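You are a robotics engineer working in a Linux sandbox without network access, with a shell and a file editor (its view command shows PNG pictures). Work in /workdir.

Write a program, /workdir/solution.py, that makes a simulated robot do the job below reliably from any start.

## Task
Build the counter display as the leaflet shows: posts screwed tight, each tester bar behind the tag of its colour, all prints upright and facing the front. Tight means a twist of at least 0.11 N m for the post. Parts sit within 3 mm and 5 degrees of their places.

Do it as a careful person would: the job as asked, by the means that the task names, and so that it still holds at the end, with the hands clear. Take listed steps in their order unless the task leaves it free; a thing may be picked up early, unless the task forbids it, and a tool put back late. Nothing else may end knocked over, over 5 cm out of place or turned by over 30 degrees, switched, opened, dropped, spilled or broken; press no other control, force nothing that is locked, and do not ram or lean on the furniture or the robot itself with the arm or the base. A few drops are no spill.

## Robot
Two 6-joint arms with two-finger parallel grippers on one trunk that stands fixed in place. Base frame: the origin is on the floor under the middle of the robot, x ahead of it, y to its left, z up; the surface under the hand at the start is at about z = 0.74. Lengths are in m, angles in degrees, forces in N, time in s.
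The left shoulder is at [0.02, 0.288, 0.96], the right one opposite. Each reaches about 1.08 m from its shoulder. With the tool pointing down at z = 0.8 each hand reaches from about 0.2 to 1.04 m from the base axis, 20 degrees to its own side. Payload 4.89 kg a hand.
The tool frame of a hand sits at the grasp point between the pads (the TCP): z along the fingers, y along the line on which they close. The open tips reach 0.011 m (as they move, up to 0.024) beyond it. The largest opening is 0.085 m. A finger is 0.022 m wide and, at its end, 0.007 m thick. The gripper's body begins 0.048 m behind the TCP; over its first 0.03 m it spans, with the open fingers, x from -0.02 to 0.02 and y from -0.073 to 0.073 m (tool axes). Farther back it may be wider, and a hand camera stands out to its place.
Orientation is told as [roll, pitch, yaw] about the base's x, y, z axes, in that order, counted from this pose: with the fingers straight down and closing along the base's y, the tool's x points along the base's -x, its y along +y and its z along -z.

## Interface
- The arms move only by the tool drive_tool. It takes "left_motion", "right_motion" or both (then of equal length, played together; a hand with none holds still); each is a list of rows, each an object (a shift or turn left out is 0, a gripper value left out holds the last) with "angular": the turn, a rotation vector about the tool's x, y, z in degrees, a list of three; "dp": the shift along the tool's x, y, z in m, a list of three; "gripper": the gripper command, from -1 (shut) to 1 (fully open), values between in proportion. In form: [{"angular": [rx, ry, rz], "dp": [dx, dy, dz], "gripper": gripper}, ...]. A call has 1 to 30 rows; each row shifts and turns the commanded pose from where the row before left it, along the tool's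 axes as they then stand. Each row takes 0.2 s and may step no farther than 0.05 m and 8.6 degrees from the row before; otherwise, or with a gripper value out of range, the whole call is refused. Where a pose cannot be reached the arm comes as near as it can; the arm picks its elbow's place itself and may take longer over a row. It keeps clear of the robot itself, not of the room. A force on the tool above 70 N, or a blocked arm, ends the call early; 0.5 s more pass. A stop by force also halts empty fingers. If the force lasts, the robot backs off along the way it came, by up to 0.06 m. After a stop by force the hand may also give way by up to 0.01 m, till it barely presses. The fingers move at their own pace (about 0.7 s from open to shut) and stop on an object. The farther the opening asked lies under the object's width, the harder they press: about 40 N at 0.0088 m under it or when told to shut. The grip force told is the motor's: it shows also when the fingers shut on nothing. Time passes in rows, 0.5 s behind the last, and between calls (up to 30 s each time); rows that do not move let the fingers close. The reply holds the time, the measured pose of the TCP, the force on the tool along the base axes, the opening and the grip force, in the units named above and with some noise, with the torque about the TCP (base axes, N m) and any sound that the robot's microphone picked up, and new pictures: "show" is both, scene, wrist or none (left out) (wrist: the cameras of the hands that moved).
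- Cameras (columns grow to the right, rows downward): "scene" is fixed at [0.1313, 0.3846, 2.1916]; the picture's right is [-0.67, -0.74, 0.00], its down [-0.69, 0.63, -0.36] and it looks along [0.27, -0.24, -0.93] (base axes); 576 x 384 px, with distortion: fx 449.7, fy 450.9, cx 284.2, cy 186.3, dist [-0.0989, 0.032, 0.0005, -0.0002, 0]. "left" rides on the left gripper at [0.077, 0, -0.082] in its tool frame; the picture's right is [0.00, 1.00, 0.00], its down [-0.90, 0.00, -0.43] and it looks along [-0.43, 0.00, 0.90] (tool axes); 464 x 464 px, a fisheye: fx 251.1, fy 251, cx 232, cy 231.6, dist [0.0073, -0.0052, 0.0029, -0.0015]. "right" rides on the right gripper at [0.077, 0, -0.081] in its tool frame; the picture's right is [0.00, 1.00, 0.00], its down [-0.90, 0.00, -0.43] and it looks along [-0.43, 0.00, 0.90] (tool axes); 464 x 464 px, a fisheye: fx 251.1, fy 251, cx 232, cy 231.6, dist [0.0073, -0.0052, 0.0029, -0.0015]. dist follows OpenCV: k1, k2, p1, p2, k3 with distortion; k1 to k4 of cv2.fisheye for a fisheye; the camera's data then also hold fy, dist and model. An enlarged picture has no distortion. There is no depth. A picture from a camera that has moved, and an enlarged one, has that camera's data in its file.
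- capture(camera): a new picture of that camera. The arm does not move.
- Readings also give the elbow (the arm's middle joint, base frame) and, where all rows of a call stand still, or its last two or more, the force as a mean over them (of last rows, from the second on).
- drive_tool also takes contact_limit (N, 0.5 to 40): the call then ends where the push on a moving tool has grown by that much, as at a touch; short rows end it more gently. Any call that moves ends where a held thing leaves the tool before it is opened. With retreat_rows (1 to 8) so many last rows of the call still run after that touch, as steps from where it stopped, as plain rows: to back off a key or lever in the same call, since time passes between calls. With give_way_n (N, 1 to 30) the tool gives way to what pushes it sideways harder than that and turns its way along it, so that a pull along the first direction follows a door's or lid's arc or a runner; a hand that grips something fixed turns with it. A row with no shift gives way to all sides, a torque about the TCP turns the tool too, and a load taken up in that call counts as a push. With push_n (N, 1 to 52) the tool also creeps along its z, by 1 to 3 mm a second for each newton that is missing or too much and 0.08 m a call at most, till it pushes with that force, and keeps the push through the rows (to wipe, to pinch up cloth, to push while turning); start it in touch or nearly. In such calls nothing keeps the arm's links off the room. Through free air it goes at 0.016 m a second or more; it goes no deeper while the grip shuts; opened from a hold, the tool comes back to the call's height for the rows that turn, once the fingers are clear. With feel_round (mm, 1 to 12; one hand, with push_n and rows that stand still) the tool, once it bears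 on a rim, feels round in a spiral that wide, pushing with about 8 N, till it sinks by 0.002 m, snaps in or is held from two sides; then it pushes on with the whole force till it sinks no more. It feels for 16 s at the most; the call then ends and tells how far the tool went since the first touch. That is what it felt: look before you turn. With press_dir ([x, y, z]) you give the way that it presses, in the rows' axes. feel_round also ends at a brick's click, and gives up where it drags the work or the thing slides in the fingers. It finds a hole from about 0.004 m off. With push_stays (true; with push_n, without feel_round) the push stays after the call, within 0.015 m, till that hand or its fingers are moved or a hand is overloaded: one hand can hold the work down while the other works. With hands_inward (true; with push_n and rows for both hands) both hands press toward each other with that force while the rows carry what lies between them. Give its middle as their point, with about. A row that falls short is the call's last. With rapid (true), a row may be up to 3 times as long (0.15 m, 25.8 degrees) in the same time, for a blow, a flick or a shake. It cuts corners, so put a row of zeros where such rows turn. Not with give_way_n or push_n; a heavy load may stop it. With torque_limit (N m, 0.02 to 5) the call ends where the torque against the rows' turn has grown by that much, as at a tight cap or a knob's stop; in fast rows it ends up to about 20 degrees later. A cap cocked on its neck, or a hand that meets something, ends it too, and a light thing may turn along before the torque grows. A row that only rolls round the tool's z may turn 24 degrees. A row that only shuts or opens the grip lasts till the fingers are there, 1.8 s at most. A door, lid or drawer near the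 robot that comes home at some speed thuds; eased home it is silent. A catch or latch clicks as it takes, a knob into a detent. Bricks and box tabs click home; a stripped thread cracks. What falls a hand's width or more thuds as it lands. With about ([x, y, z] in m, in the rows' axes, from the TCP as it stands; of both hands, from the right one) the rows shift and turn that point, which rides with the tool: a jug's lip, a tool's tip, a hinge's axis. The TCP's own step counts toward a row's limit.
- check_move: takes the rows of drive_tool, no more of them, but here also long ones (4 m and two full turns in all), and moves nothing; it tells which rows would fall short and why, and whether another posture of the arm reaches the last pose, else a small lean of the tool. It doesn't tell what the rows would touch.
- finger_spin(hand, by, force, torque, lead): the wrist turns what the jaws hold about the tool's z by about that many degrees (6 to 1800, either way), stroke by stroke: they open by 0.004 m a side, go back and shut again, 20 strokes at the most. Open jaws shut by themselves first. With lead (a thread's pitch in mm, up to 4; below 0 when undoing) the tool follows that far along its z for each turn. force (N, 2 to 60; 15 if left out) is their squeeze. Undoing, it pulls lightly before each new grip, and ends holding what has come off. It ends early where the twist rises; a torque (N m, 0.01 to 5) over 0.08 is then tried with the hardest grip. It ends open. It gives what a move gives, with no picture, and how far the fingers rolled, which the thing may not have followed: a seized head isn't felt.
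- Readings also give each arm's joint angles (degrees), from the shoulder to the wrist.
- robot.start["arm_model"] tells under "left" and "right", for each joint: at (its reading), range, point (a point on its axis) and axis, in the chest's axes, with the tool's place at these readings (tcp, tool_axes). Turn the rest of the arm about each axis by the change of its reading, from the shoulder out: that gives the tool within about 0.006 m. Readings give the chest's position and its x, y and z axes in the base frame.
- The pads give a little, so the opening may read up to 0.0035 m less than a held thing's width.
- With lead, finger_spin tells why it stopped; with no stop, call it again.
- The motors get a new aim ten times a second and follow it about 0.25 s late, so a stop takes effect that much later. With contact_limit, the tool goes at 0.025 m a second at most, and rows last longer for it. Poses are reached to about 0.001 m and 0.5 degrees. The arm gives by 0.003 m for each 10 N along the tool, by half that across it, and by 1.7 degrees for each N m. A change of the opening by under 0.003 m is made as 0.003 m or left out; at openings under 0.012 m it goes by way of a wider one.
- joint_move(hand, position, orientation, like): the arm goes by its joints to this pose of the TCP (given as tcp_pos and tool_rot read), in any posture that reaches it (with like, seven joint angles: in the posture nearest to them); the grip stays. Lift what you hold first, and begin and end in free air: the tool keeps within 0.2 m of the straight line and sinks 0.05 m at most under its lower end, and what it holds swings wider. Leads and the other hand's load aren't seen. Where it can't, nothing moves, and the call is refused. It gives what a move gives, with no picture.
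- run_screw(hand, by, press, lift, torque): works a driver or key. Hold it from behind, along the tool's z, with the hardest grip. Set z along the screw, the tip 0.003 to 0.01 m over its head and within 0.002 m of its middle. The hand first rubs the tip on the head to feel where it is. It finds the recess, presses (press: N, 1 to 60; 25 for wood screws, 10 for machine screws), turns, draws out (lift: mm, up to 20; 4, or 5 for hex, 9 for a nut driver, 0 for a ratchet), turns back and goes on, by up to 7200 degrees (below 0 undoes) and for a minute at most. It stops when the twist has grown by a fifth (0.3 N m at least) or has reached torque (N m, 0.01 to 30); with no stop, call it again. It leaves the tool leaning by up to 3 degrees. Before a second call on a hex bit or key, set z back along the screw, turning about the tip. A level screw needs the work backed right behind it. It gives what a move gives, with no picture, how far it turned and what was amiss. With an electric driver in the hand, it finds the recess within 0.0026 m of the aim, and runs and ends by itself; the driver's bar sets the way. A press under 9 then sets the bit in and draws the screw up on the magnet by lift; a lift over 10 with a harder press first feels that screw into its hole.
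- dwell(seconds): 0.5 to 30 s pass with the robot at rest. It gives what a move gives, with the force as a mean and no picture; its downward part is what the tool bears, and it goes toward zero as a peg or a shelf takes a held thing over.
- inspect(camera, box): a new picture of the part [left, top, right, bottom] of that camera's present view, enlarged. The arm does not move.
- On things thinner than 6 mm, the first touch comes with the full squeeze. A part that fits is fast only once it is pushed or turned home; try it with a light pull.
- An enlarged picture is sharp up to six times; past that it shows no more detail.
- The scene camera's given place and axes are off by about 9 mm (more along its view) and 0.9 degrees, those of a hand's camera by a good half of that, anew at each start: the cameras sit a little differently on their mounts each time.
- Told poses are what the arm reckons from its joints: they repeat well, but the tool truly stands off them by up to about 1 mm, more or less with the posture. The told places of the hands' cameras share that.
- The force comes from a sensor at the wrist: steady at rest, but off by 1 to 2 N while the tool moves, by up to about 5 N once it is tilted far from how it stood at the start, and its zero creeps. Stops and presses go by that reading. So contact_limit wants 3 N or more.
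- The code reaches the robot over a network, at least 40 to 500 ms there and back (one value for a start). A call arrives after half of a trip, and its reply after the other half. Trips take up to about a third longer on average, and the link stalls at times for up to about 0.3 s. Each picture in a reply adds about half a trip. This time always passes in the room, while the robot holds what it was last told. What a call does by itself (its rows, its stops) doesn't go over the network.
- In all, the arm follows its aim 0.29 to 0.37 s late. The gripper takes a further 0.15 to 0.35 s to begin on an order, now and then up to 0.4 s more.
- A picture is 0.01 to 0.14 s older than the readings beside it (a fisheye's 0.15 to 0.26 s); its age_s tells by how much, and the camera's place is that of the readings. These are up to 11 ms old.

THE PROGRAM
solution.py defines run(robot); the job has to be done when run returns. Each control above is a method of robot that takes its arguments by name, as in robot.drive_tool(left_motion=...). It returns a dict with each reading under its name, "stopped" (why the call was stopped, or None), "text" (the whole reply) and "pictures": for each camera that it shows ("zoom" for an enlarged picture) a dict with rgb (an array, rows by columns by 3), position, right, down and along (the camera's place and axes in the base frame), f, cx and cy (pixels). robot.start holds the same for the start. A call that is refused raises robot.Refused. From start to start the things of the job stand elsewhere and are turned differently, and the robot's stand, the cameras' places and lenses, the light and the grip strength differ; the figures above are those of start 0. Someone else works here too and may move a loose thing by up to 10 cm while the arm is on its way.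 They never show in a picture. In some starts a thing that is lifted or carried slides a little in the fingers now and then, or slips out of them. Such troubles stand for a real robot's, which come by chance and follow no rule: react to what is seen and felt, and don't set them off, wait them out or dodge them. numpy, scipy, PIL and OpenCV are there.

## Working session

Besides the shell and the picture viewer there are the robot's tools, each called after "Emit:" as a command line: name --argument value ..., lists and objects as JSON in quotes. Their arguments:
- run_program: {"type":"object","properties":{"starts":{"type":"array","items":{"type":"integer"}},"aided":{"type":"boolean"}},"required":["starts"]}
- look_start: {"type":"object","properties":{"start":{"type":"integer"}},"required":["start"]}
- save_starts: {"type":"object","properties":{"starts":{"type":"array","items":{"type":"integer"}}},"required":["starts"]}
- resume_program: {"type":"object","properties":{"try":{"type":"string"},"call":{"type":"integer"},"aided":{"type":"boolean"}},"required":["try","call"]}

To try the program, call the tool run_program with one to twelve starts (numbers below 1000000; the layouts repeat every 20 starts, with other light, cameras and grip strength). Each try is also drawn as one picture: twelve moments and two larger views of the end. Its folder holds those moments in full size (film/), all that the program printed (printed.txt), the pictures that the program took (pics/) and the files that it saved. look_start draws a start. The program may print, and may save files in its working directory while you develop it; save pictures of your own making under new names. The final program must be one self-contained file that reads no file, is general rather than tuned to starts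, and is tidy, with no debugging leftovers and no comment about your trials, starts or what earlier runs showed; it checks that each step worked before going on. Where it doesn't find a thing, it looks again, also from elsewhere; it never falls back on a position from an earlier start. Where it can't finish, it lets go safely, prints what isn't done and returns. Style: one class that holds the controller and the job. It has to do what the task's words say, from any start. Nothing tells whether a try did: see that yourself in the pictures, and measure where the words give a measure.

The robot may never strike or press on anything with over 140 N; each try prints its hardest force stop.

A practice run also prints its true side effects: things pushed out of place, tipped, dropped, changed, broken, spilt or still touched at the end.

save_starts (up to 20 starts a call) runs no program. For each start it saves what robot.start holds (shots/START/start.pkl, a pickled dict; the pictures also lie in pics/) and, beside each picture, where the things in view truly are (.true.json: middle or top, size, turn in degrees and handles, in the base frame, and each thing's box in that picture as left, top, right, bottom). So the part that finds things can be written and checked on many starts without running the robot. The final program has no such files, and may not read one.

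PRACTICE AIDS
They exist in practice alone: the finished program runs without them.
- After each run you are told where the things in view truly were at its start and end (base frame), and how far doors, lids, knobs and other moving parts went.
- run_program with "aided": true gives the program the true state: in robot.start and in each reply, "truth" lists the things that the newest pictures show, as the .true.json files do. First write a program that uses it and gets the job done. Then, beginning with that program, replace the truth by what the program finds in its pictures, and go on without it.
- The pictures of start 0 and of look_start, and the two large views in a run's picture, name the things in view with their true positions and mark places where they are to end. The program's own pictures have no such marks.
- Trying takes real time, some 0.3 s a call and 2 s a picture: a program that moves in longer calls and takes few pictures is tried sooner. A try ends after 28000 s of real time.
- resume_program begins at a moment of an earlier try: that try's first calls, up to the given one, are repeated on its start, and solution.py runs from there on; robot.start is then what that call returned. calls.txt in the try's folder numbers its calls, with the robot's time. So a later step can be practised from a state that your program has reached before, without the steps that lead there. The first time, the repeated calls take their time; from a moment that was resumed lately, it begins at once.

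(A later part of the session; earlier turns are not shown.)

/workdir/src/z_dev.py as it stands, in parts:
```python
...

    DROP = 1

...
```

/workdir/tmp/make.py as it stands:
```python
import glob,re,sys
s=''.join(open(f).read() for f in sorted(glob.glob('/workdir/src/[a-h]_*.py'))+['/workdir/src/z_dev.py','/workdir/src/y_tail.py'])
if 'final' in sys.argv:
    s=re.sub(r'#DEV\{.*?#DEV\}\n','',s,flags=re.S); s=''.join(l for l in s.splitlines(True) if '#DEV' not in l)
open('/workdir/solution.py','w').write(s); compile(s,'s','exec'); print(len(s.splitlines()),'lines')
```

```bash
cd /workdir; cat src/g_job.py src/y_tail.py; cat tmp/t74.py
```

```text
    # ------------------------------------------------------------------ putting parts in

    def line_up(self, hand, part, turn, wary):
        """Holds the part over its place, if wary before it first, and measures both; gives the tool's last pose."""
        earlier, located = [], False
        for attempt in range(not wary, 7):
            tool = self.hover(part) @ turn @ inverse(part.hold)
            if not attempt:
                self.travel(hand, frame((-0.055, 0, 0.045)) @ tool, tool)
            elif self.offset(hand, tool) > 0.015:
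                self.travel(hand, tool)
            else:
                self.drive(hand, tool, step=0.01)
            views = self.close_views(hand, carry(np.array([part.pose, self.place(part)]), part.shape.corners).reshape(-1, 3))
            self.keep("hover", views, part=part.name, hand=hand)  #DEV
            in_hand = self.follow_hold(part, views)
            if not (self.follow(part.carrier, earlier + views) or located):
                earlier, located = [], True
                self.locate(self.base)
                self.park(OTHER[hand])
            elif self.apart(part, part.pose, self.hover(part) @ turn) < 0.004 and (in_hand or attempt > 1):
                return self.place(part) @ turn @ inverse(part.hold) if in_hand or self.firm(hand, part.grasp) else None
            elif not attempt:
                earlier = views
        return None

    def lower_in(self, hand, part, goal, pecks):
        """Lowers the part gently, trying the likeliest spots in turn; tells whether it went in."""
        depth, bite, *play = np.multiply(FITS[part.kind], MM)
        axes, grid = part.carrier.pose[:3, :2], np.stack(np.meshgrid(*[np.linspace(-6, 6, 61)] * 2), -1) * MM
        belief = (1 + ((grid / (0.4 * MM + 0.7 * np.array(play))) ** 2).sum(2)) ** -2.0
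        rim = depth + 0.016
        for _ in range(pecks):
            chance = cv2.GaussianBlur(belief, (0, 0), play[0] / (0.3 * MM), sigmaY=play[1] / (0.3 * MM))
            offset = grid.reshape(-1, 2)[chance.argmax()]
            aim = frame(axes @ offset) @ goal
            self.drive(hand, frame((rim + 0.0015) * Z) @ aim, step=0.005)
            self.drive(hand, frame(-0.014 * Z) @ aim, step=0.0015, contact_limit=4)
            miss = difference(goal, self.tool(hand))[0]
            self.log("  peck", (offset / MM).round(1), (miss / MM).round(1), self.state[hand + "_force"])  #DEV
            if 0.0025 < miss[2] < depth - bite:
                self.drive(hand, frame(-(miss[2] + 0.004) * Z) @ self.aim[hand], step=0.002, contact_limit=10)
                miss = difference(goal, self.tool(hand))[0]
                self.log("  push", (miss / MM).round(1), self.state[hand + "_force"])  #DEV
            if miss[2] < 0.5 * depth:
                return True
            if miss[2] > depth + 0.004:
                part.hold = inverse(self.tool(hand)) @ frame((depth - miss[2]) * Z) @ part.pose
                goal, miss[2] = frame((miss[2] - depth) * Z) @ goal, depth
                if pecks == PECKS[0]:
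                    break
            rim = max(miss[2], depth - 0.001)
            belief *= 1 - 0.85 * np.exp(-(((grid - miss @ axes) / play) ** 4).sum(2))
            if miss[2] < depth - 0.002:
                self.drive(hand, frame((rim - miss[2]) * Z) @ self.aim[hand], step=0.005)
        self.drive(hand, frame(0.015 * Z) @ self.aim[hand], step=0.005)
        return False

    def put_in(self, hand, part, turn):
        """Puts the held part into its seat and lets go."""
        self.park(OTHER[hand])
        self.sabotage(hand, part, turn)  #DEV
        for pecks in PECKS:
            goal = self.line_up(hand, part, turn, pecks > PECKS[0] or part.kind in ("cheek", "shelf"))
            if goal is not None and self.lower_in(hand, part, goal, pecks):
                self.let_go(hand, self.released(part.grasp))
                return
        self.set_down(hand)
        raise RuntimeError(f"the {part.name} doesn't go into its seat")

    def mishaps(self, part):
        """Poses in which the part may be amiss: on the rim of its seat with both ends or one, or back to front."""
        depth, half = FITS[part.kind][0] * MM, part.shape.corners.max(0)
        along = np.eye(3)[half[:2].argmax()]
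        ends = frame(np.outer([1, -1], along * half))
        tilts = frame(turn=np.outer([1, -1], np.cross(Z, along)) * depth / (2 * along @ half))
        cocked = list(ends @ tilts @ inverse(ends)) * (part.kind != "post")
        backward = [frame(turn=np.pi * Z)] * (part.kind in ("shelf", "header"))
        return part.pose @ np.array([frame(depth * Z)] + cocked + backward)

    def verdict(self, part, view):
        """The best score of a placed part at its place in one picture, and the best pose and score off it."""
        before = part.carrier.pose
        self.follow(part.carrier, [view])
        sights, home, astray = self.sights([view], part), 0, (part.pose, 0)
        for start in (part.pose, *self.mishaps(part)):
            pose, score = self.settle(part, start, sights, 1, 1, 1, 1)
            shifts = carry(pose, part.shape.corners) - carry(part.pose, part.shape.corners)
            if np.abs([*shifts[:, 2], *shifts.mean(0) / 2, shifts.max() / 8]).max() < 0.4 * FITS[part.kind][0] * MM:
                home = max(home, score)
            elif score > astray[1]:
                astray = pose, score
        self.log("  seated %s %.2f %.2f" % (part.name, home, astray[1]), self.change(part, part.pose, astray[0]), self.error(part, part.pose))  #DEV
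        self.put(part.carrier, before)
        return home, astray

    def seated(self, hand, part, raised):
        """Pictures from the side that show the part, let go of, at its place or so far above it; none if it isn't there."""
        part.pose, part.placed, part.hand = part.carrier.pose @ frame(raised * Z) @ part.seat, True, hand
        facing, distance, views, verdicts = [Y, -Y] if part.kind == "cheek" else [X], 0.19 + 0.3 * part.shape.size, [], []
        self.grip(hand, 0.085)
        for count, least, lead in ((1, SEEN, 0.03), (2, SEEN, 0), (3, MAYBE, -0.04)):
            views = self.viewpoints(hand, carry(part.pose, part.shape.corners), distance, count, facing, views)
            if not views:
                raise RuntimeError(f"the {part.name} can't be looked at")
            self.keep("seated", views[-1:], part=part.name)  #DEV
            verdicts.append(self.verdict(part, views[-1]))
            home, off = np.mean([(home, astray[1]) for home, astray in verdicts], axis=0)
            if home > max(least, off + lead):
                return views
        part.pose = max((astray for _, astray in verdicts), key=lambda fit: fit[1])[0]
        part.lost, part.askew = off < FOUND, True
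        return []

    def plan_spin(self, post):
        """The hand and turn that take the post straight from above."""
        upright = [g for g in self.grasps["post"] if g.tool[2, 2] < -0.999][:1]
        options = {hand: self.options(hand, post, upright, True) for hand in SIDE}
        hand = min(SIDE, key=lambda hand: options[hand][0][0] - 2 * SIDE[hand] * post.pose[1, 3])
        if options[hand][0][0] == np.inf:
            raise RuntimeError("no hand reaches the post from above")
        return hand, upright[0], options[hand][1][0]

    def screw_down(self, post):
        """Turns a post that stands on its stud until it is tight, and checks that it has come down."""
        hand = self.approach(post, self.plan_spin)[0]
        for _ in range(5):
            self.state = self.robot.finger_spin(hand=hand, by=1800, lead=1.25, torque=TWIST)
            self.log("  spin", self.state.get("fingers rolled"), self.state["stopped"], self.tool(hand)[:3, 3].round(4))  #DEV
            tight = "rose to the torque" in (self.state["stopped"] or "")
            if tight:
                break
        self.aim[hand] = self.tool(hand)
        self.let_go(hand, 0.045)
        if not (self.seated(hand, post, 0) and tight):
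            post.placed = not post.lost
            raise RuntimeError("the post isn't down and tight")

    # ------------------------------------------------------------------ the job

    def install(self, part):
        """Takes one part on from wherever it is until it sits in its place."""
        for hand in SIDE:
            if self.held[hand] and self.held[hand] is not part:
                self.set_down(hand)
        if self.base.lost or any(self.apart(p, p.pose, self.place(p)) > 0.006 for p in self.built.members if p.kind == "shelf" and p.placed):
            self.log("  !base again")  #DEV
            self.locate(self.base)
        if not part.placed:
            hand = self.holder(part) or self.pick(part)
            for _ in SIDE:
                costs, turns = self.options(hand, part, [part.grasp], False)
                if costs[0] < np.inf:
                    break
                self.hand_over(hand, part)
                hand = OTHER[hand]
            self.put_in(hand, part, turns[0])
            views = self.seated(hand, part, THREAD * (part.kind == "post"))
            if not (views and self.read_print(part, views)):
                part.placed = False
                raise RuntimeError(f"the {part.name} doesn't sit in its place")
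        if part.kind == "post":
            self.screw_down(part)
        if part.carrier is self.base:
            self.built.members.append(part)
            self.built.shape = assemble([(self.base.shape, 0 * Z)]
                                        + [(t.shape, t.seat[:3, 3] / MM) for t in self.built.members[1:]])

    def review(self):
        """Looks once more at the parts that a falling one may have knocked out of their seats."""
        for part in self.things[1:]:
            if part.placed and part.kind not in ("cheek", "post"):
                part.placed = bool(self.seated(part.hand, part, 0))
        self.shaken = False

    def choose(self, part):
        """Gives this place the one of its like parts that lies nearest to it."""
        alike = [p for p in self.things if p.name == part.name and not (p.placed or p.lost)]
        other = min(alike, key=lambda p: np.linalg.norm(self.middle(p) - self.place(part)[:3, 3]), default=part)
        part.pose, part.lost, other.pose, other.lost = other.pose, other.lost, part.pose, part.lost

    def persist(self, tries, step, *arguments):
        """Carries out a step, beginning it again after each mishap; raises if it can't be done."""
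        for remaining in reversed(range(tries)):
            try:
                return step(*arguments)
            except (RuntimeError, self.robot.Refused) as trouble:
                self.log("  TROUBLE", trouble)  #DEV
                self.troubles = getattr(self, "troubles", 0) + 1 + 2 * ("nowhere" in str(trouble))  #DEV
                if self.troubles > 5 and self.DROP and step == self.install and arguments[0].kind in ("tag", "bar", "post"):  #DEV
                    self.log("  GIVEN UP", arguments[0].name); arguments[0].given_up = 1; self.troubles = 0; return self.leave()  #DEV
                if self.troubles > 7: raise  #DEV
                if not remaining:
                    raise

    def leave(self):
        """Lets go of everything safely and takes both hands out of the way."""
        for hand in sorted(SIDE, key=lambda hand: self.held[hand] is not None):
            try:
                if self.held[hand]:
                    self.set_down(hand)
                self.park(hand)
            except (RuntimeError, self.robot.Refused) as trouble:
                print(f"The {hand} hand stays where it is: {trouble}.")

    def build(self):
        waiting = self.things[1:]
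        self.keep("start", self.first_view.values())  #DEV
        try:
            self.persist(3, self.find_base)
            self.persist(3, self.survey)
            for _ in range(2 * len(waiting)):
                if not waiting:
                    return
                self.log("==", waiting[0].name)  #DEV
                self.choose(waiting[0])
                self.persist(10, self.install, waiting[0])
                if self.shaken:
                    self.persist(3, self.review)
                waiting = [part for part in self.things[1:] if not part.placed]
                waiting = [part for part in waiting if not getattr(part, "given_up", 0)]  #DEV
            raise RuntimeError("parts keep leaving their seats")
        except (RuntimeError, self.robot.Refused) as trouble:
            print(f"Stopped: {trouble}. Not done:", ", ".join(part.name for part in waiting))
        finally:
            self.leave()
            self.finish()  #DEV


def run(robot):
    DisplayBuilder(robot).build()
from dev import *
from mock import Mock,truth
import collections,signal,warnings
warnings.simplefilter('ignore')
class Late(Exception): pass
def _late(*a): raise Late('late')
signal.signal(signal.SIGALRM,_late)
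_mg=S.make_grasps; cache={}
S.make_grasps=lambda shape,ways: cache.setdefault(id(ways),None) or cache.__setitem__(id(ways),_mg(shape,ways)) or cache[id(ways)]
class B(S.DisplayBuilder):
    def keep(s,*a,**k): pass
    def error(s,*a): return ''
    def log(s,*a):
        t=' '.join(map(str,a))
        if s.verbose: print(t)
        if 'TROUBLE' in t or '!' in t or 'DRAG' in t or 'ASIDE' in t: s.out.append(t.strip()[:50])
    def close_views(s,h,p): return []
    def follow(s,*a): return True
    def follow_hold(s,*a): return True
    def watch(s,p): pass
    def locate(s,p): p.lost=False
    def read_print(s,*a): return True
    def lower_in(s,*a): return True
    def screw_down(s,*a): pass
    def seated(s,hand,part,r): part.pose,part.placed=part.carrier.pose@part.seat,True; return [1]
    def grip(s,h,w):
        super().grip(h,w or s.want); s.robot.st[h+'_finger_force']=0 if w else 40
    def drag(s,p): s.want=0.001; super().drag(p)
    def shut_on(s,h,part,g,pose): s.want=g.width; super().shut_on(h,part,g,pose)
    def hand_over(s,*a): s.out.append('HANDOVER'); super().hand_over(*a)
    def set_down(s,*a): s.out.append('SETDOWN'); super().set_down(*a)
def scene(seed,ks):
    rng=np.random.default_rng(seed); i=int(rng.integers(20)); k=int(rng.choice(ks))
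    m=Mock(i); m.Refused=KeyError; b=B(m); b.verbose=0; b.out=[]
    T=true_parts(b,truth(i)); b.base.pose=S.frame(np.array([p for p in T if p.name=='oat bar'][0].truth['centre'])*[1,1,0]+[.15,.255,.74]); b.base.lost=False
    o=b.base.pose; b.wall=o[1,3]+.62; ko=S.boxes_of(S.KEEP_OUT); b.room[1:]=[(o@ko[0],ko[1])]
    for p in b.things[1:]:
        q=[q for q in T if q.name==p.name]
        if not q: p.pose=o@S.frame([.2,-.25,0]); p.lost=False; continue
        q=q[0]; T=[x for x in T if x is not q]; p.pose,p.lost=q.pose,False
    b.racks=[(p.pose@x,h) for p in b.things if p.kind in S.RACKS for x,h in [S.boxes_of([S.RACKS[p.kind]])]]
    for p in b.things[1:k]: b.choose(p); p.pose,p.placed=p.carrier.pose@p.seat,True
    p=b.things[k]; b.choose(p)
    for h in S.SIDE: m.st.update(state(dict(hand=h,tool=S.frame(S.PARKING[h])@S.DOWN,width=.085))); b.state=m.st; b.skew[h]=np.eye(4); b.aim[h]=b.tool(h)
    a,c=b.middle(p),b.place(p)[:3,3]; obs=b.obstacles(p)
    while 1:
        mid=a+rng.choice([0,1,rng.random(),rng.random()])*(c-a)+rng.normal(size=3)*(.03+.2*p.shape.size)
        rests=b.rests(p,True)[1:]; pose=S.frame(turn=rng.random()*7*S.Z)@rests[rng.integers(len(rests))]@S.frame(-p.shape.middle)
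        pose[:3,3]+=mid; pose[2,3]+=b.table+.002-S.carry(pose,p.shape.corners)[:,2].min()
        if np.abs(b.middle(p,pose)-o[:3,3])[:2].max()<.1 or (np.abs(b.middle(p,pose)-o[:3,3])[:2]<[.104,.155]).all(): pose[2,3]+=.017
        if mid[0]>o[0,3]-.2 and S.box_gaps((pose@p.shape.boxes[0])[None],p.shape.boxes[1],*obs).min()>0: break
    p.pose,p.askew=pose,True
    return b,p,i
if __name__=='__main__':
  ks=eval(sys.argv[1]); C=collections.Counter()
  for seed in eval(sys.argv[2]):
    b,p,i=scene(seed,ks); b.verbose=len(sys.argv)>3; t=time.time(); at=((b.middle(p)-b.base.pose[:3,3])*1e3).round()
    try: signal.alarm(25); b.persist(6,b.install,p); ok='ok'
    except (RuntimeError,Late) as e: ok='FAIL' if isinstance(e,RuntimeError) else 'LATE'
    signal.alarm(0)
    C[p.kind,ok,'H'*('HANDOVER' in b.out)]+=1
    if ok!='ok' or set(b.out)-{'HANDOVER'}: print(seed,'L%d'%i,p.name,ok,at,'%.0fs'%(time.time()-t),*list(dict.fromkeys(b.out))[:7],flush=True)
  print(C)
```

```bash
cd /workdir; python tmp/make.py; cd tmp; timeout 400 python -u t74.py "[1,2,3,4,5,6,7,8,9,10,11,12,13,14,15]" "range(40)" 2>&1 | tail -30
```

```text
1912 lines
9 L8 oat bar ok [-178. -134.   12.] 1s HANDOVER TROUBLE dropped on purpose
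10 L15 header ok [ 164. -302.   11.] 1s HANDOVER TROUBLE dropped on purpose
11 L2 cheek ok [-48.  21.  24.] 1s HANDOVER TROUBLE dropped on purpose
12 L12 post ok [ -96. -450.   13.] 2s TROUBLE dropped on purpose
13 L17 charcoal bar ok [87. 25. 29.] 18s DRAG charcoal bar left [45.  0.  0.] [ 0.  0. -1.] TROUBLE no hand could take the charcoal bar where  HANDOVER TROUBLE dropped on purpose !swerve right 0.025
14 L3 charcoal bar LATE [27. 38. 29.] 25s
15 L18 mint bar ok [-156.  -86.   12.] 1s HANDOVER TROUBLE dropped on purpose
16 L10 charcoal tag LATE [ -14. -191.    5.] 25s
17 L14 charcoal bar ok [48. 26. 29.] 24s DRAG charcoal bar left [70.  0.  0.] [-0.26  0.    TROUBLE no hand could take the charcoal bar where  HANDOVER TROUBLE dropped on purpose
18 L17 shelf ok [ 57. 414.  30.] 1s HANDOVER TROUBLE dropped on purpose
19 L11 mint tag LATE [-27. -79.  22.] 25s
20 L17 shelf ok [-98.  40.  47.] 1s HANDOVER TROUBLE dropped on purpose
21 L6 rose bar LATE [ 50. -41.  29.] 25s
22 L15 shelf ok [ 29. 477.  30.] 1s !swerve left 0.025 HANDOVER TROUBLE dropped on purpose
23 L0 mint bar LATE [29. -7. 29.] 25s
24 L7 shelf ok [-57. 321.  30.] 1s HANDOVER TROUBLE dropped on purpose
25 L10 post ok [44. 77. 30.] 3s TROUBLE dropped on purpose
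26 L17 rose tag LATE [-24. -81.  22.] 25s
27 L0 mint bar ok [-175.  -58.   12.] 1s HANDOVER TROUBLE dropped on purpose
28 L13 charcoal bar LATE [27. 42. 29.] 25s
29 L18 cheek ok [-96. 124.  24.] 0s TROUBLE dropped on purpose
30 L2 post ok [207. -98.  13.] 3s HANDOVER !swerve left 0.025 TROUBLE dropped on purpose
31 L10 oat bar ok [137. -72.  12.] 2s DRAG oat bar right [14.  6.  0.] [ 0.  0. -1.] TROUBLE no hand could take the oat bar where it la HANDOVER TROUBLE dropped on purpose
32 L17 post ok [ 35. -21.  30.] 2s TROUBLE dropped on purpose
33 L17 mint tag ok [-142.  105.    5.] 2s HANDOVER TROUBLE dropped on purpose
34 L1 cheek ok [ -5. 114.  24.] 1s HANDOVER TROUBLE dropped on purpose
35 L2 shelf ok [ 42. 427.  11.] 2s HANDOVER TROUBLE dropped on purpose
36 L7 post ok [134. 118.  13.] 3s TROUBLE dropped on purpose
37 L3 mint bar ok [-153.  131.   12.] 1s HANDOVER TROUBLE dropped on purpose
38 L4 rose tag LATE [-68. -28.  22.] 25s
```

```bash
cd /workdir; sed -i 's/^    DROP = 1/    DROP = 0/' src/z_dev.py; python tmp/make.py; cp -r src tmp/src_035
```

```text
1912 lines
```

Emit:
run_program --starts '[212,213,214,215,216,217,218,219]' --aided false

```text
start 212: the program ran to its end; ended at 1547 s after 520 calls; force stops 0; side effects: none; picture: runs/035_start212/film.png
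truly, at the start (base frame, m): stepped cheek middle [0.72, 0.234, 0.801], turned -89.0 degrees; stepped cheek middle [0.721, 0.187, 0.801], turned -89.0 degrees; display shelf middle [0.71, 0.429, 0.757], turned -3.0 degrees; tester soap bar middle [0.649, -0.275, 0.78], turned -90.0 degrees; scent tag middle [0.761, -0.376, 0.763], turned -90.0 degrees; tester soap bar middle [0.761, -0.275, 0.78], turned -90.0 degrees; scent tag middle [0.649, -0.376, 0.763], turned -90.0 degrees; display shelf middle [0.719, 0.308, 0.757], turned 1.0 degrees; tester soap bar middle [0.705, -0.275, 0.78], turned -90.0 degrees; scent tag middle [0.593, -0.376, 0.763], turned -90.0 degrees; tester soap bar middle [0.593, -0.275, 0.78], turned -90.0 degrees; scent tag middle [0.705, -0.376, 0.763], turned -90.0 degrees; header sign middle [0.909, -0.241, 0.785], turned -77.0 degrees; post middle [0.608, -0.443, 0.851], turned 90.0 degrees; post middle [0.688, -0.443, 0.851], turned 90.0 degrees; goods board middle [0.708, -0.335, 0.751], turned -90.0 degrees
truly, at the end (base frame, m): stepped cheek middle [0.721, -0.157, 0.797], turned -90.0 degrees; stepped cheek middle [0.722, 0.115, 0.797], turned -90.0 degrees; display shelf middle [0.758, -0.021, 0.843], turned -90.0 degrees; tester soap bar middle [0.696, 0.042, 0.81], turned -90.0 degrees; scent tag middle [0.665, 0.042, 0.794], turned -90.0 degrees; tester soap bar middle [0.695, -0.086, 0.81], turned -90.0 degrees; scent tag middle [0.665, -0.086, 0.794], turned -90.0 degrees; display shelf middle [0.685, -0.021, 0.783], turned -90.0 degrees; tester soap bar middle [0.77, 0.041, 0.87], turned -90.0 degrees; scent tag middle [0.738, 0.042, 0.854], turned -90.0 degrees; tester soap bar middle [0.768, -0.086, 0.87], turned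 -90.0 degrees; scent tag middle [0.738, -0.086, 0.854], turned -90.0 degrees; header sign middle [0.825, -0.02, 0.994], turned -90.0 degrees; post middle [0.825, -0.131, 0.861], turned 107.0 degrees; post middle [0.825, 0.089, 0.861], turned 71.0 degrees
truly, parts that move: room door lever turns from 0 (shut) to 40 (open) degrees: -0 at the start, -0 to -0 on the way, -0 at the end
cpu 173 mem 355 pecks 27  !stop right stopped in row 4 (right hand): the held thing left the tool; [0.212 0.303 -0.051] [0.003 -0.003 0.049] [0.6129, -0.434, 1.021] [-0.3, 0.2, 27.2]  TROUBLE the post has left the fingers

start 213: the program ran to its end; ended at 1483 s after 483 calls; force stops 0; side effects: none; picture: runs/035_start213/film.png
truly, at the start (base frame, m): stepped cheek middle [0.639, 0.267, 0.801], turned -97.0 degrees; stepped cheek middle [0.634, 0.221, 0.801], turned -97.0 degrees; display shelf middle [0.603, 0.43, 0.757], turned -176.0 degrees; tester soap bar middle [0.599, -0.275, 0.78], turned -90.0 degrees; scent tag middle [0.711, -0.376, 0.763], turned -90.0 degrees; tester soap bar middle [0.711, -0.275, 0.78], turned -90.0 degrees; scent tag middle [0.599, -0.376, 0.763], turned -90.0 degrees; display shelf middle [0.648, 0.341, 0.757], turned -7.0 degrees; tester soap bar middle [0.655, -0.275, 0.78], turned -90.0 degrees; scent tag middle [0.543, -0.376, 0.763], turned -90.0 degrees; tester soap bar middle [0.543, -0.275, 0.78], turned -90.0 degrees; scent tag middle [0.655, -0.376, 0.763], turned -90.0 degrees; header sign middle [0.867, -0.369, 0.791], turned 18.0 degrees; post middle [0.558, -0.443, 0.851], turned 90.0 degrees; post middle [0.638, -0.443, 0.851], turned 90.0 degrees; display base middle [0.693, -0.02, 0.756],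 turned -90.0 degrees
truly, at the end (base frame, m): stepped cheek middle [0.67, -0.157, 0.797], turned -90.0 degrees; stepped cheek middle [0.672, 0.115, 0.797], turned -90.0 degrees; display shelf middle [0.708, -0.021, 0.843], turned -90.0 degrees; tester soap bar middle [0.645, 0.043, 0.81], turned -90.0 degrees; scent tag middle [0.614, 0.042, 0.794], turned -91.0 degrees; tester soap bar middle [0.645, -0.085, 0.81], turned -90.0 degrees; scent tag middle [0.614, -0.086, 0.794], turned -90.0 degrees; display shelf middle [0.634, -0.022, 0.783], turned -90.0 degrees; tester soap bar middle [0.72, 0.041, 0.87], turned -90.0 degrees; scent tag middle [0.688, 0.042, 0.854], turned -90.0 degrees; tester soap bar middle [0.719, -0.086, 0.87], turned -90.0 degrees; scent tag middle [0.687, -0.085, 0.854], turned -90.0 degrees; header sign middle [0.775, -0.021, 0.994], turned -90.0 degrees; post middle [0.774, -0.132, 0.861], turned 67.0 degrees; post middle [0.776, 0.088, 0.861], turned 98.0 degrees; shelf board middle [0.647, 0.335, 0.75], turned -97.0 degrees
truly, parts that move: room door lever turns from 0 (shut) to 40 (open) degrees: -0 at the start, -0 to -0 on the way, -0 at the end
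cpu 168 mem 356 pecks 21

start 214: the program ran to its end; ended at 1472 s after 495 calls; force stops 0; side effects: none; picture: runs/035_start214/film.png
truly, at the start (base frame, m): stepped cheek middle [0.608, 0.377, 0.801], turned -90.0 degrees; stepped cheek middle [0.608, 0.33, 0.801], turned -90.0 degrees; display shelf middle [0.639, 0.57, 0.757], turned 10.0 degrees; tester soap bar middle [0.549, -0.125, 0.78], turned -90.0 degrees; scent tag middle [0.661, -0.226, 0.763], turned -90.0 degrees; tester soap bar middle [0.661, -0.125, 0.78], turned -90.0 degrees; scent tag middle [0.549, -0.226, 0.763], turned -90.0 degrees; display shelf middle [0.608, 0.451, 0.757], turned 0.0 degrees; tester soap bar middle [0.605, -0.125, 0.78], turned -90.0 degrees; scent tag middle [0.493, -0.226, 0.763], turned -90.0 degrees; tester soap bar middle [0.493, -0.125, 0.78], turned -90.0 degrees; scent tag middle [0.605, -0.226, 0.763], turned -90.0 degrees; header sign middle [0.792, -0.188, 0.792], turned -55.0 degrees; post middle [0.508, -0.293, 0.851], turned 90.0 degrees; post middle [0.588, -0.293, 0.851], turned 90.0 degrees; teal t-shirt middle [0.772, -0.498, 0.775], its own corners (two of the hem, then the upper outer ends) [[0.797, -0.558, 0.741], [0.75, -0.508, 0.741], [0.783, -0.393, 0.741], [0.811, -0.474, 0.741]], the middle of its top edge [0.793, -0.483, 0.817], 17% lying open
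truly, at the end (base frame, m): stepped cheek middle [0.622, -0.006, 0.797], turned -90.0 degrees; stepped cheek middle [0.622, 0.267, 0.797], turned -90.0 degrees; display shelf middle [0.658, 0.13, 0.843], turned -90.0 degrees; tester soap bar middle [0.596, 0.193, 0.81], turned -90.0 degrees; scent tag middle [0.565, 0.194, 0.794], turned -91.0 degrees; tester soap bar middle [0.596, 0.066, 0.81], turned -90.0 degrees; scent tag middle [0.565, 0.066, 0.794], turned -91.0 degrees; display shelf middle [0.585, 0.13, 0.783], turned -90.0 degrees; tester soap bar middle [0.67, 0.194, 0.87], turned -90.0 degrees; scent tag middle [0.638, 0.194, 0.854], turned -91.0 degrees; tester soap bar middle [0.669, 0.067, 0.87], turned -90.0 degrees; scent tag middle [0.639, 0.066, 0.854], turned -90.0 degrees; header sign middle [0.725, 0.131, 0.994], turned -90.0 degrees; post middle [0.726, 0.02, 0.861], turned 63.0 degrees; post middle [0.726, 0.24, 0.861], turned 100.0 degrees; shelf board middle [0.608, 0.445, 0.75], turned -90.0 degrees
cpu 171 mem 346 pecks 21

start 215: the program ran to its end; ended at 1536 s after 490 calls; force stops 0; side effects: none; picture: runs/035_start215/film.png
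truly, at the start (base frame, m): stepped cheek middle [0.538, 0.231, 0.801], turned -96.0 degrees; stepped cheek middle [0.533, 0.184, 0.801], turned -96.0 degrees; display shelf middle [0.572, 0.424, 0.757], turned 0.0 degrees; tester soap bar middle [0.499, -0.275, 0.78], turned -90.0 degrees; scent tag middle [0.611, -0.376, 0.763], turned -90.0 degrees; tester soap bar middle [0.611, -0.275, 0.78], turned -90.0 degrees; scent tag middle [0.499, -0.376, 0.763], turned -90.0 degrees; display shelf middle [0.559, 0.29, 0.757], turned -11.0 degrees; tester soap bar middle [0.555, -0.275, 0.78], turned -90.0 degrees; scent tag middle [0.443, -0.376, 0.763], turned -90.0 degrees; tester soap bar middle [0.443, -0.275, 0.78], turned -90.0 degrees; scent tag middle [0.555, -0.376, 0.763], turned -90.0 degrees; header sign middle [0.734, -0.372, 0.792], turned 117.0 degrees; post middle [0.458, -0.443, 0.851], turned 90.0 degrees; post middle [0.538, -0.443, 0.851], turned 90.0 degrees; display base middle [0.593, -0.02, 0.756], turned -90.0 degrees
truly, at the end (base frame, m): stepped cheek middle [0.57, -0.156, 0.797], turned -90.0 degrees; stepped cheek middle [0.571, 0.115, 0.797], turned -90.0 degrees; display shelf middle [0.607, -0.02, 0.843], turned -90.0 degrees; tester soap bar middle [0.544, 0.043, 0.81], turned -90.0 degrees; scent tag middle [0.513, 0.043, 0.794], turned -89.0 degrees; tester soap bar middle [0.545, -0.086, 0.81], turned -90.0 degrees; scent tag middle [0.514, -0.086, 0.794], turned -89.0 degrees; display shelf middle [0.534, -0.021, 0.783], turned -90.0 degrees; tester soap bar middle [0.617, 0.043, 0.87], turned -90.0 degrees; scent tag middle [0.587, 0.043, 0.854], turned -90.0 degrees; tester soap bar middle [0.617, -0.085, 0.87], turned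 -90.0 degrees; scent tag middle [0.586, -0.084, 0.854], turned -90.0 degrees; header sign middle [0.674, -0.02, 0.994], turned -90.0 degrees; post middle [0.674, -0.131, 0.861], turned 65.0 degrees; post middle [0.675, 0.089, 0.861], turned 61.0 degrees; shelf board middle [0.546, 0.299, 0.75], turned -96.0 degrees
cpu 170 mem 349 pecks 25

start 216: the program ran to its end; ended at 1612 s after 470 calls; force stops 0; side effects: none; picture: runs/035_start216/film.png
truly, at the start (base frame, m): stepped cheek middle [0.608, 0.327, 0.801], turned -90.0 degrees; stepped cheek middle [0.608, 0.28, 0.801], turned -90.0 degrees; display shelf middle [0.591, 0.56, 0.754], turned 8.0 degrees; tester soap bar middle [0.549, -0.175, 0.78], turned -90.0 degrees; scent tag middle [0.661, -0.276, 0.763], turned -90.0 degrees; tester soap bar middle [0.661, -0.175, 0.78], turned -90.0 degrees; scent tag middle [0.549, -0.276, 0.763], turned -90.0 degrees; display shelf middle [0.6, 0.408, 0.757], turned 179.0 degrees; tester soap bar middle [0.605, -0.175, 0.78], turned -90.0 degrees; scent tag middle [0.493, -0.276, 0.763], turned -90.0 degrees; tester soap bar middle [0.493, -0.175, 0.78], turned -90.0 degrees; scent tag middle [0.605, -0.276, 0.763], turned -90.0 degrees; header sign middle [0.738, -0.235, 0.793], turned -90.0 degrees; post middle [0.508, -0.343, 0.851], turned 90.0 degrees; post middle [0.588, -0.343, 0.851], turned 90.0 degrees; goods board middle [0.608, -0.235, 0.751], turned -90.0 degrees
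truly, at the end (base frame, m): stepped cheek middle [0.62, -0.056, 0.797], turned -90.0 degrees; stepped cheek middle [0.621, 0.216, 0.797], turned -90.0 degrees; display shelf middle [0.656, 0.08, 0.843], turned -90.0 degrees; tester soap bar middle [0.595, 0.144, 0.81], turned -90.0 degrees; scent tag middle [0.564, 0.143, 0.794], turned -90.0 degrees; tester soap bar middle [0.596, 0.015, 0.81], turned -90.0 degrees; scent tag middle [0.564, 0.016, 0.794], turned -89.0 degrees; display shelf middle [0.584, 0.08, 0.783], turned -90.0 degrees; tester soap bar middle [0.668, 0.143, 0.87], turned -90.0 degrees; scent tag middle [0.635, 0.144, 0.854], turned -90.0 degrees; tester soap bar middle [0.666, 0.016, 0.87], turned -90.0 degrees; scent tag middle [0.636, 0.016, 0.854], turned -89.0 degrees; header sign middle [0.724, 0.079, 0.994], turned -90.0 degrees; post middle [0.724, -0.031, 0.861], turned 99.0 degrees; post middle [0.724, 0.189, 0.861], turned 100.0 degrees; shelf board middle [0.608, 0.395, 0.75], turned -90.0 degrees
cpu 169 mem 347 pecks 15

start 217: the program ran to its end; ended at 1686 s after 524 calls; force stops 0; side effects: none; picture: runs/035_start217/film.png
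truly, at the start (base frame, m): stepped cheek middle [0.633, 0.387, 0.801], turned -95.0 degrees; stepped cheek middle [0.63, 0.34, 0.801], turned -95.0 degrees; display shelf middle [0.647, 0.548, 0.757], turned -5.0 degrees; tester soap bar middle [0.599, -0.125, 0.78], turned -90.0 degrees; scent tag middle [0.711, -0.226, 0.763], turned -90.0 degrees; tester soap bar middle [0.711, -0.125, 0.78], turned -90.0 degrees; scent tag middle [0.599, -0.226, 0.763], turned -90.0 degrees; display shelf middle [0.64, 0.461, 0.757], turned -5.0 degrees; tester soap bar middle [0.655, -0.125, 0.78], turned -90.0 degrees; scent tag middle [0.543, -0.226, 0.763], turned -90.0 degrees; tester soap bar middle [0.543, -0.125, 0.78], turned -90.0 degrees; scent tag middle [0.655, -0.226, 0.763], turned -90.0 degrees; header sign middle [0.885, -0.169, 0.791], turned -155.0 degrees; post middle [0.558, -0.293, 0.851], turned 90.0 degrees; post middle [0.638, -0.293, 0.851], turned 90.0 degrees; teal t-shirt middle [0.822, -0.499, 0.775], its own corners (two of the hem, then the upper outer ends) [[0.847, -0.559, 0.741], [0.799, -0.508, 0.741], [0.833, -0.393, 0.741], [0.861, -0.475, 0.741]], the middle of its top edge [0.843, -0.483, 0.817], 17% lying open
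truly, at the end (base frame, m): stepped cheek middle [0.671, -0.007, 0.797], turned -90.0 degrees; stepped cheek middle [0.672, 0.265, 0.797], turned -90.0 degrees; display shelf middle [0.708, 0.128, 0.843], turned -90.0 degrees; tester soap bar middle [0.646, 0.193, 0.81], turned -90.0 degrees; scent tag middle [0.616, 0.192, 0.794], turned -90.0 degrees; tester soap bar middle [0.646, 0.065, 0.81], turned -90.0 degrees; scent tag middle [0.615, 0.064, 0.794], turned -90.0 degrees; display shelf middle [0.635, 0.129, 0.783], turned -90.0 degrees; tester soap bar middle [0.718, 0.192, 0.87], turned -90.0 degrees; scent tag middle [0.688, 0.193, 0.854], turned -89.0 degrees; tester soap bar middle [0.719, 0.064, 0.87], turned -90.0 degrees; scent tag middle [0.687, 0.064, 0.854], turned -90.0 degrees; header sign middle [0.776, 0.13, 0.994], turned -90.0 degrees; post middle [0.775, 0.019, 0.861], turned 56.0 degrees; post middle [0.776, 0.239, 0.861], turned -144.0 degrees
cpu 178 mem 418 pecks 27  TROUBLE the jaws didn't close on the shelf

start 218: the program ran to its end; ended at 1544 s after 534 calls; force stops 0; side effects: none; picture: runs/035_start218/film.png
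truly, at the start (base frame, m): stepped cheek middle [0.598, 0.359, 0.801], turned -88.0 degrees; stepped cheek middle [0.6, 0.313, 0.801], turned -88.0 degrees; display shelf middle [0.592, 0.521, 0.757], turned 2.0 degrees; tester soap bar middle [0.548, -0.171, 0.78], turned -90.0 degrees; scent tag middle [0.661, -0.272, 0.763], turned -90.0 degrees; tester soap bar middle [0.66, -0.171, 0.78], turned -90.0 degrees; scent tag middle [0.549, -0.272, 0.763], turned -90.0 degrees; display shelf middle [0.595, 0.433, 0.757], turned 2.0 degrees; tester soap bar middle [0.604, -0.171, 0.78], turned -90.0 degrees; scent tag middle [0.493, -0.273, 0.763], turned -90.0 degrees; tester soap bar middle [0.492, -0.172, 0.78], turned -90.0 degrees; scent tag middle [0.605, -0.272, 0.763], turned -90.0 degrees; header sign middle [0.83, -0.158, 0.791], turned -9.0 degrees; post middle [0.508, -0.34, 0.851], turned 90.0 degrees; post middle [0.588, -0.339, 0.851], turned 90.0 degrees; goods board middle [0.608, -0.231, 0.751], turned -90.0 degrees
truly, at the end (base frame, m): stepped cheek middle [0.621, -0.057, 0.797], turned -90.0 degrees; stepped cheek middle [0.621, 0.215, 0.797], turned -90.0 degrees; display shelf middle [0.657, 0.08, 0.843], turned -90.0 degrees; tester soap bar middle [0.596, 0.143, 0.81], turned -90.0 degrees; scent tag middle [0.564, 0.142, 0.794], turned -89.0 degrees; tester soap bar middle [0.596, 0.015, 0.81], turned -90.0 degrees; scent tag middle [0.565, 0.014, 0.794], turned -90.0 degrees; display shelf middle [0.585, 0.079, 0.783], turned -90.0 degrees; tester soap bar middle [0.668, 0.144, 0.87], turned -90.0 degrees; scent tag middle [0.637, 0.143, 0.854], turned -89.0 degrees; tester soap bar middle [0.667, 0.016, 0.87], turned -90.0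 degrees; scent tag middle [0.637, 0.016, 0.854], turned -90.0 degrees; header sign middle [0.725, 0.08, 0.994], turned -90.0 degrees; post middle [0.725, -0.031, 0.861], turned 68.0 degrees; post middle [0.724, 0.189, 0.861], turned 62.0 degrees; shelf board middle [0.595, 0.427, 0.75], turned -88.0 degrees
cpu 179 mem 459 pecks 21  !stop left [0. -0.001 0.017] [-0.007 -0.022 -0.001] [0.7908, -0.1515, 0.8751] [-0.2, -26.1, -8.6]  TROUBLE the left hand met something on its way to the header

start 219: the program ran to its end; ended at 1486 s after 505 calls; force stops 0; side effects: none; picture: runs/035_start219/film.png
truly, at the start (base frame, m): stepped cheek middle [0.622, 0.308, 0.801], turned -89.0 degrees; stepped cheek middle [0.623, 0.261, 0.801], turned -89.0 degrees; display shelf middle [0.618, 0.47, 0.757], turned 1.0 degrees; tester soap bar middle [0.549, -0.225, 0.78], turned -90.0 degrees; scent tag middle [0.661, -0.326, 0.763], turned -90.0 degrees; tester soap bar middle [0.661, -0.225, 0.78], turned -90.0 degrees; scent tag middle [0.549, -0.326, 0.763], turned -90.0 degrees; display shelf middle [0.62, 0.382, 0.757], turned 1.0 degrees; tester soap bar middle [0.605, -0.225, 0.78], turned -90.0 degrees; scent tag middle [0.493, -0.326, 0.763], turned -90.0 degrees; tester soap bar middle [0.493, -0.225, 0.78], turned -90.0 degrees; scent tag middle [0.605, -0.326, 0.763], turned -90.0 degrees; header sign middle [0.816, -0.23, 0.791], turned 177.0 degrees; post middle [0.508, -0.393, 0.851], turned 90.0 degrees; post middle [0.588, -0.393, 0.851], turned 90.0 degrees; goods board middle [0.608, -0.285, 0.751], turned -90.0 degrees
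truly, at the end (base frame, m): stepped cheek middle [0.622, -0.107, 0.797], turned -90.0 degrees; stepped cheek middle [0.623, 0.165, 0.797], turned -90.0 degrees; display shelf middle [0.658, 0.029, 0.843], turned -90.0 degrees; tester soap bar middle [0.598, 0.092, 0.81], turned -90.0 degrees; scent tag middle [0.566, 0.092, 0.794], turned -90.0 degrees; tester soap bar middle [0.597, -0.036, 0.81], turned -90.0 degrees; scent tag middle [0.566, -0.036, 0.794], turned -90.0 degrees; display shelf middle [0.586, 0.029, 0.783], turned -90.0 degrees; tester soap bar middle [0.67, 0.092, 0.87], turned -90.0 degrees; scent tag middle [0.638, 0.093, 0.854], turned -90.0 degrees; tester soap bar middle [0.669, -0.034, 0.87], turned -90.0 degrees; scent tag middle [0.638, -0.035, 0.854], turned -90.0 degrees; header sign middle [0.726, 0.03, 0.994], turned -90.0 degrees; post middle [0.726, -0.081, 0.861], turned 67.0 degrees; post middle [0.726, 0.139, 0.861], turned 97.0 degrees; shelf board middle [0.62, 0.376, 0.75], turned -89.0 degrees
cpu 172 mem 382 pecks 27
```

```bash
cd /workdir; grep -n -B14 -A22 "TROUBLE" runs/035_start217/log.txt | cut -c1-190; echo ------; grep -n -B14 -A22 "TROUBLE" runs/035_start218/log.txt | cut -c1-190; grep -h '!' runs/035_start*/log.txt | cut -c1-150
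```

```text
79- 840  plan shelf left cost 0.0 width 0.056 along [0. -0. -1.] [0. 0. 23.]
80- 851  follow shelf 0.74 [-0.1 0.9 0.8] [-1.4 0.4 0.] 
81- 859  shut left 0.0561 20.3 [-0.2, -0.5, 0.6]
82- 867  hold shelf 0.71 [0.5 0.2 -0.7] [-0.1 0.1 0.1] 
83- 867  follow base 0.62 [-0.3 -1. -1.6] [0.2 0.1 -0.] 
84- 872  hold shelf 0.74 [0.2 -0.2 0.3] [0. 0. -0.] 
85- 872  follow base 0.59 [0.2 -0. -0.1] [-0. -0. -0.] 
86- 883  peck [0. 0.] [0.5 -0.4 -0.] [0.7, 0.3, -0.8]
87- 894  follow base 0.70 [-0.1 -0.1 0.] [-0.2 -0. -0.2] 
88- 894  seated shelf 0.77 0.54 [-0.3 -0.7 2.6] [-1.2 -0.2 0.5] 
89- 894 == shelf
90- 914  plan shelf left cost 0.0 width 0.056 along [0. -0. -1.] [0. 0. 23.]
91- 921  follow shelf 0.73 [-0.4 0.8 1.3] [-1.7 0.4 -0.] 
92- 929  shut left 0.0061 19.3 [-1.3, 2.5, 8.3]
93: 934  TROUBLE the jaws didn't close on the shelf
94- 955  unmoved 360 0.8
95- 980  trace shelf 0.62 9685 [629.5 503.3 756.2] [-0.2 -0. 81.8] 
96- 980  plan shelf left cost 0.3 width 0.056 along [0. -0. -1.] [0. 0. 23.]
97- 998  follow shelf 0.71 [-0.1 0.8 1.3] [-0.3 0.4 0.] 
98-1006  shut left 0.0561 20.5 [-1.3, -1.3, 2.0]
99-1014  hold shelf 0.71 [1. -0. -0.4] [-0.2 -0.4 -0.] 
100-1014  follow base 0.59 [0.2 0. -0.] [-0. -0.1 0.] 
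101-1019  hold shelf 0.68 [0.2 -0. 0.5] [-0. -0.1 0.1] 
102-1019  follow base 0.60 [0.3 -0.3 -0.2] [-0. -0.1 0.1] 
103-1029  peck [0. 0.] [-0.3 -0.5 0.3] [-0.7, -0.4, 0.6]
104-1041  follow base 0.64 [-0.6 0.2 0.7] [-0. -0.1 -0.] 
105-1041  seated shelf 0.75 0.50 [-0. -0.4 2.3] [-1.5 -0.1 0.] 
106-1041 == mint tag
107-1065  plan mint tag right cost 0.1 width 0.006 along [0. -0. -1.] [0. 0. 39.]
108-1075  follow mint tag 0.84 [-0.5 0. 1.3] [-0. -0. -0.5] 
109-1082  shut right 0.0061 19.4 [0.4, -0.1, 1.6]
110-1089  hold mint tag 0.58 [-0.6 0.8 -1.3] [0.8 0.2 0.5] 
111-1089  follow shelf 0.70 [-1.2 0.6 3.1] [0. -0. -0.1] 
112-1097  peck [0. 0.] [0.5 -0.1 9.6] [-0.9, 0.0, 2.0]
113-1102  peck [-0.2 0.] [-0.1 -0.1 -0.4] [0.1, -0.2, 1.9]
114-1114  follow shelf 0.57 [-0.1 0.6 -0.4] [0.1 -0.1 -0.1] 
115-1114  seated mint tag 0.59 0.39 [0.6 -0.5 9.2] [-0.3 -1.8 -0.3] 
------
178-1340  follow oat bar 0.60 [-0.6 -0.7 0.7] [-0.1 0.2 -0.3] 
179-1346  shut left 0.0208 32.9 [0.2, 0.2, -0.3]
180-1352  hold oat bar 0.44 [-0.3 -0.2 0.9] [0.1 -0.3 -0.3] 
181-1352  follow shelf 0.68 [-0. 0.2 -0.5] [0. 0. 0.] 
182-1360  peck [0. 0.] [-0.5 0. 0.6] [1.0, 0.1, -0.5]
183-1370  follow shelf 0.63 [-0.3 0.5 -0.8] [-0.1 -0.2 -0.2] 
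184-1370  seated oat bar 0.52 0.29 [2.4 0.5 11.6] [-0. 1.2 -1.] 
185-1370  print oat bar [0.55 -1.13 -1.87 -1.39]
186-1370 == header
187-1392  plan header left cost 1.2 width 0.006 along [0. -0.5 -0.87] [0. 8. 84.]
188-1409  follow header 0.61 [-1.5 -0.1 -0.3] [0.1 -0. -0.] 
189-1413  !advance None [-1.3 0.4 -9.5] [5.5 10.1 -0.1] [0.7, 1.2, 0.0]
190-1414  !advance None [-1.3 0.8 -9.2] [5.7 11.8 -0.1] [0.5, 0.9, 0.2]
191-1416  !stop left [0. -0.001 0.017] [-0.007 -0.022 -0.001] [0.7908, -0.1515, 0.8751] [-0.2, -26.1, -8.6]
192:1416  TROUBLE the left hand met something on its way to the header
193-1440  unmoved 360 0.04
194-1455  search header astray 0.51 [830.6 -158.8 790.9] [1.8 2.2 81.2]
195-1470  closer header 0.51 [830.3 -158.5 791.4] [1.8 2.1 81.2]
196-1488  plan header left cost 1.4 width 0.006 along [0. -0.26 -0.97] [0. 59. 86.]
197-1500  follow header 0.57 [-1. -0.4 -0.] [0. 0.1 -0.1] 
198-1506  shut left 0.006 31.6 [1.1, 0.1, -0.5]
199-1514  hold header 0.49 [0. -0.9 -7.5] [5.8 0.2 0.2] 
200-1514  follow base 0.56 [0.2 0.2 0.4] [0.1 -0.2 0.] 
201-1516  hold header 0.52 [-0.1 -0.4 -0.] [-0.4 -0. -0.] 
202-1516  follow base 0.56 [-0.1 -0.2 -0.1] [-0. -0. 0.1] 
203-1526  peck [0. 0.] [0.4 -0.7 -0.7] [1.2, -0.5, 1.4]
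204-1539  follow base 0.58 [-1.6 0.7 -0.] [-0.1 0.1 -0.3] 
205-1539  seated header 0.72 0.56 [1.4 0.3 -1.] [-0.7 -0.1 -179.5] 
 650  !stop right stopped in row 4 (right hand): the held thing left the tool; [0.212 0.303 -0.051] [0.003 -0.003 0.049] [0.6129, -0.434, 1.021] [-0.3
1413  !advance None [-1.3 0.4 -9.5] [5.5 10.1 -0.1] [0.7, 1.2, 0.0]
1414  !advance None [-1.3 0.8 -9.2] [5.7 11.8 -0.1] [0.5, 0.9, 0.2]
1416  !stop left [0. -0.001 0.017] [-0.007 -0.022 -0.001] [0.7908, -0.1515, 0.8751] [-0.2, -26.1, -8.6]
```

View /workdir/runs/035_start217/film.png

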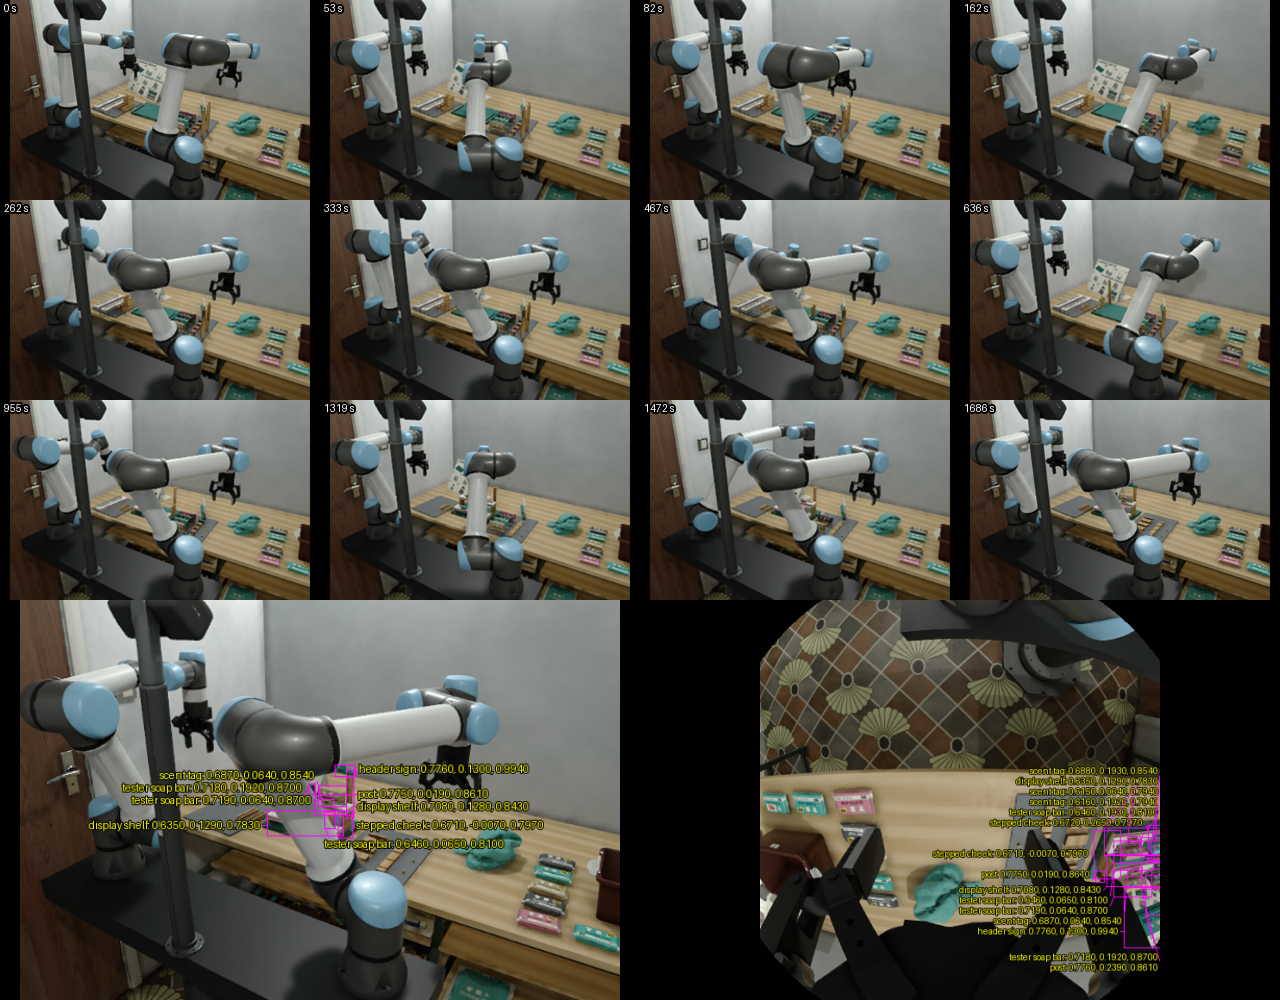

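```bash
cd /workdir; grep -n " 141[0-9]\.\|^ *4[6-9][0-9]" runs/035_start218/calls.txt | cut -c1-260 | head -20; head -c 600 runs/035_start218/calls.txt; ls runs/035_start218
```

```text
460:460 1359.8 s drive_tool
461:461 1361.1 s drive_tool
462:462 1363.2 s drive_tool
463:463 1364.8 s drive_tool
464:464 1370.1 s drive_tool
465:465 1370.2 s inspect
466:466 1372.1 s drive_tool
467:467 1376.4 s drive_tool
468:468 1381.7 s drive_tool
469:469 1381.7 s capture
470:470 1385.9 s drive_tool
471:471 1386.0 s capture
472:472 1391.7 s drive_tool
473:473 1391.8 s capture
474:474 1398.8 s drive_tool
475:475 1401.2 s drive_tool
476:476 1402.9 s drive_tool
477:477 1408.8 s drive_tool
478:478 1408.9 s capture
479:479 1409.0 s inspect
1 10.6 s drive_tool
2 13.7 s drive_tool
3 13.8 s inspect
4 20.3 s drive_tool
5 20.4 s inspect
6 26.1 s drive_tool
7 26.2 s capture
8 29.4 s drive_tool
9 29.4 s capture
10 38.1 s drive_tool
11 40.5 s drive_tool
12 46.2 s drive_tool
13 46.3 s inspect
14 52.6 s drive_tool
15 52.7 s inspect
16 58.9 s drive_tool
17 58.9 s capture
18 63.9 s drive_tool
19 63.9 s inspect
20 66.6 s drive_tool
21 71.9 s drive_tool
22 75.5 s drive_tool
23 75.6 s capture
24 79.6 s drive_tool
25 79.7 s capture
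26 84.3 s drive_tool
27 84.4 s capture
28 112.2 s drive_tool
29 118.9 s drive_tool
30 120.3 s drive_tool
31 125.0 calls.txt
film
film.png
keep.pkl
log.txt
pics
printed.txt
solution.py
```

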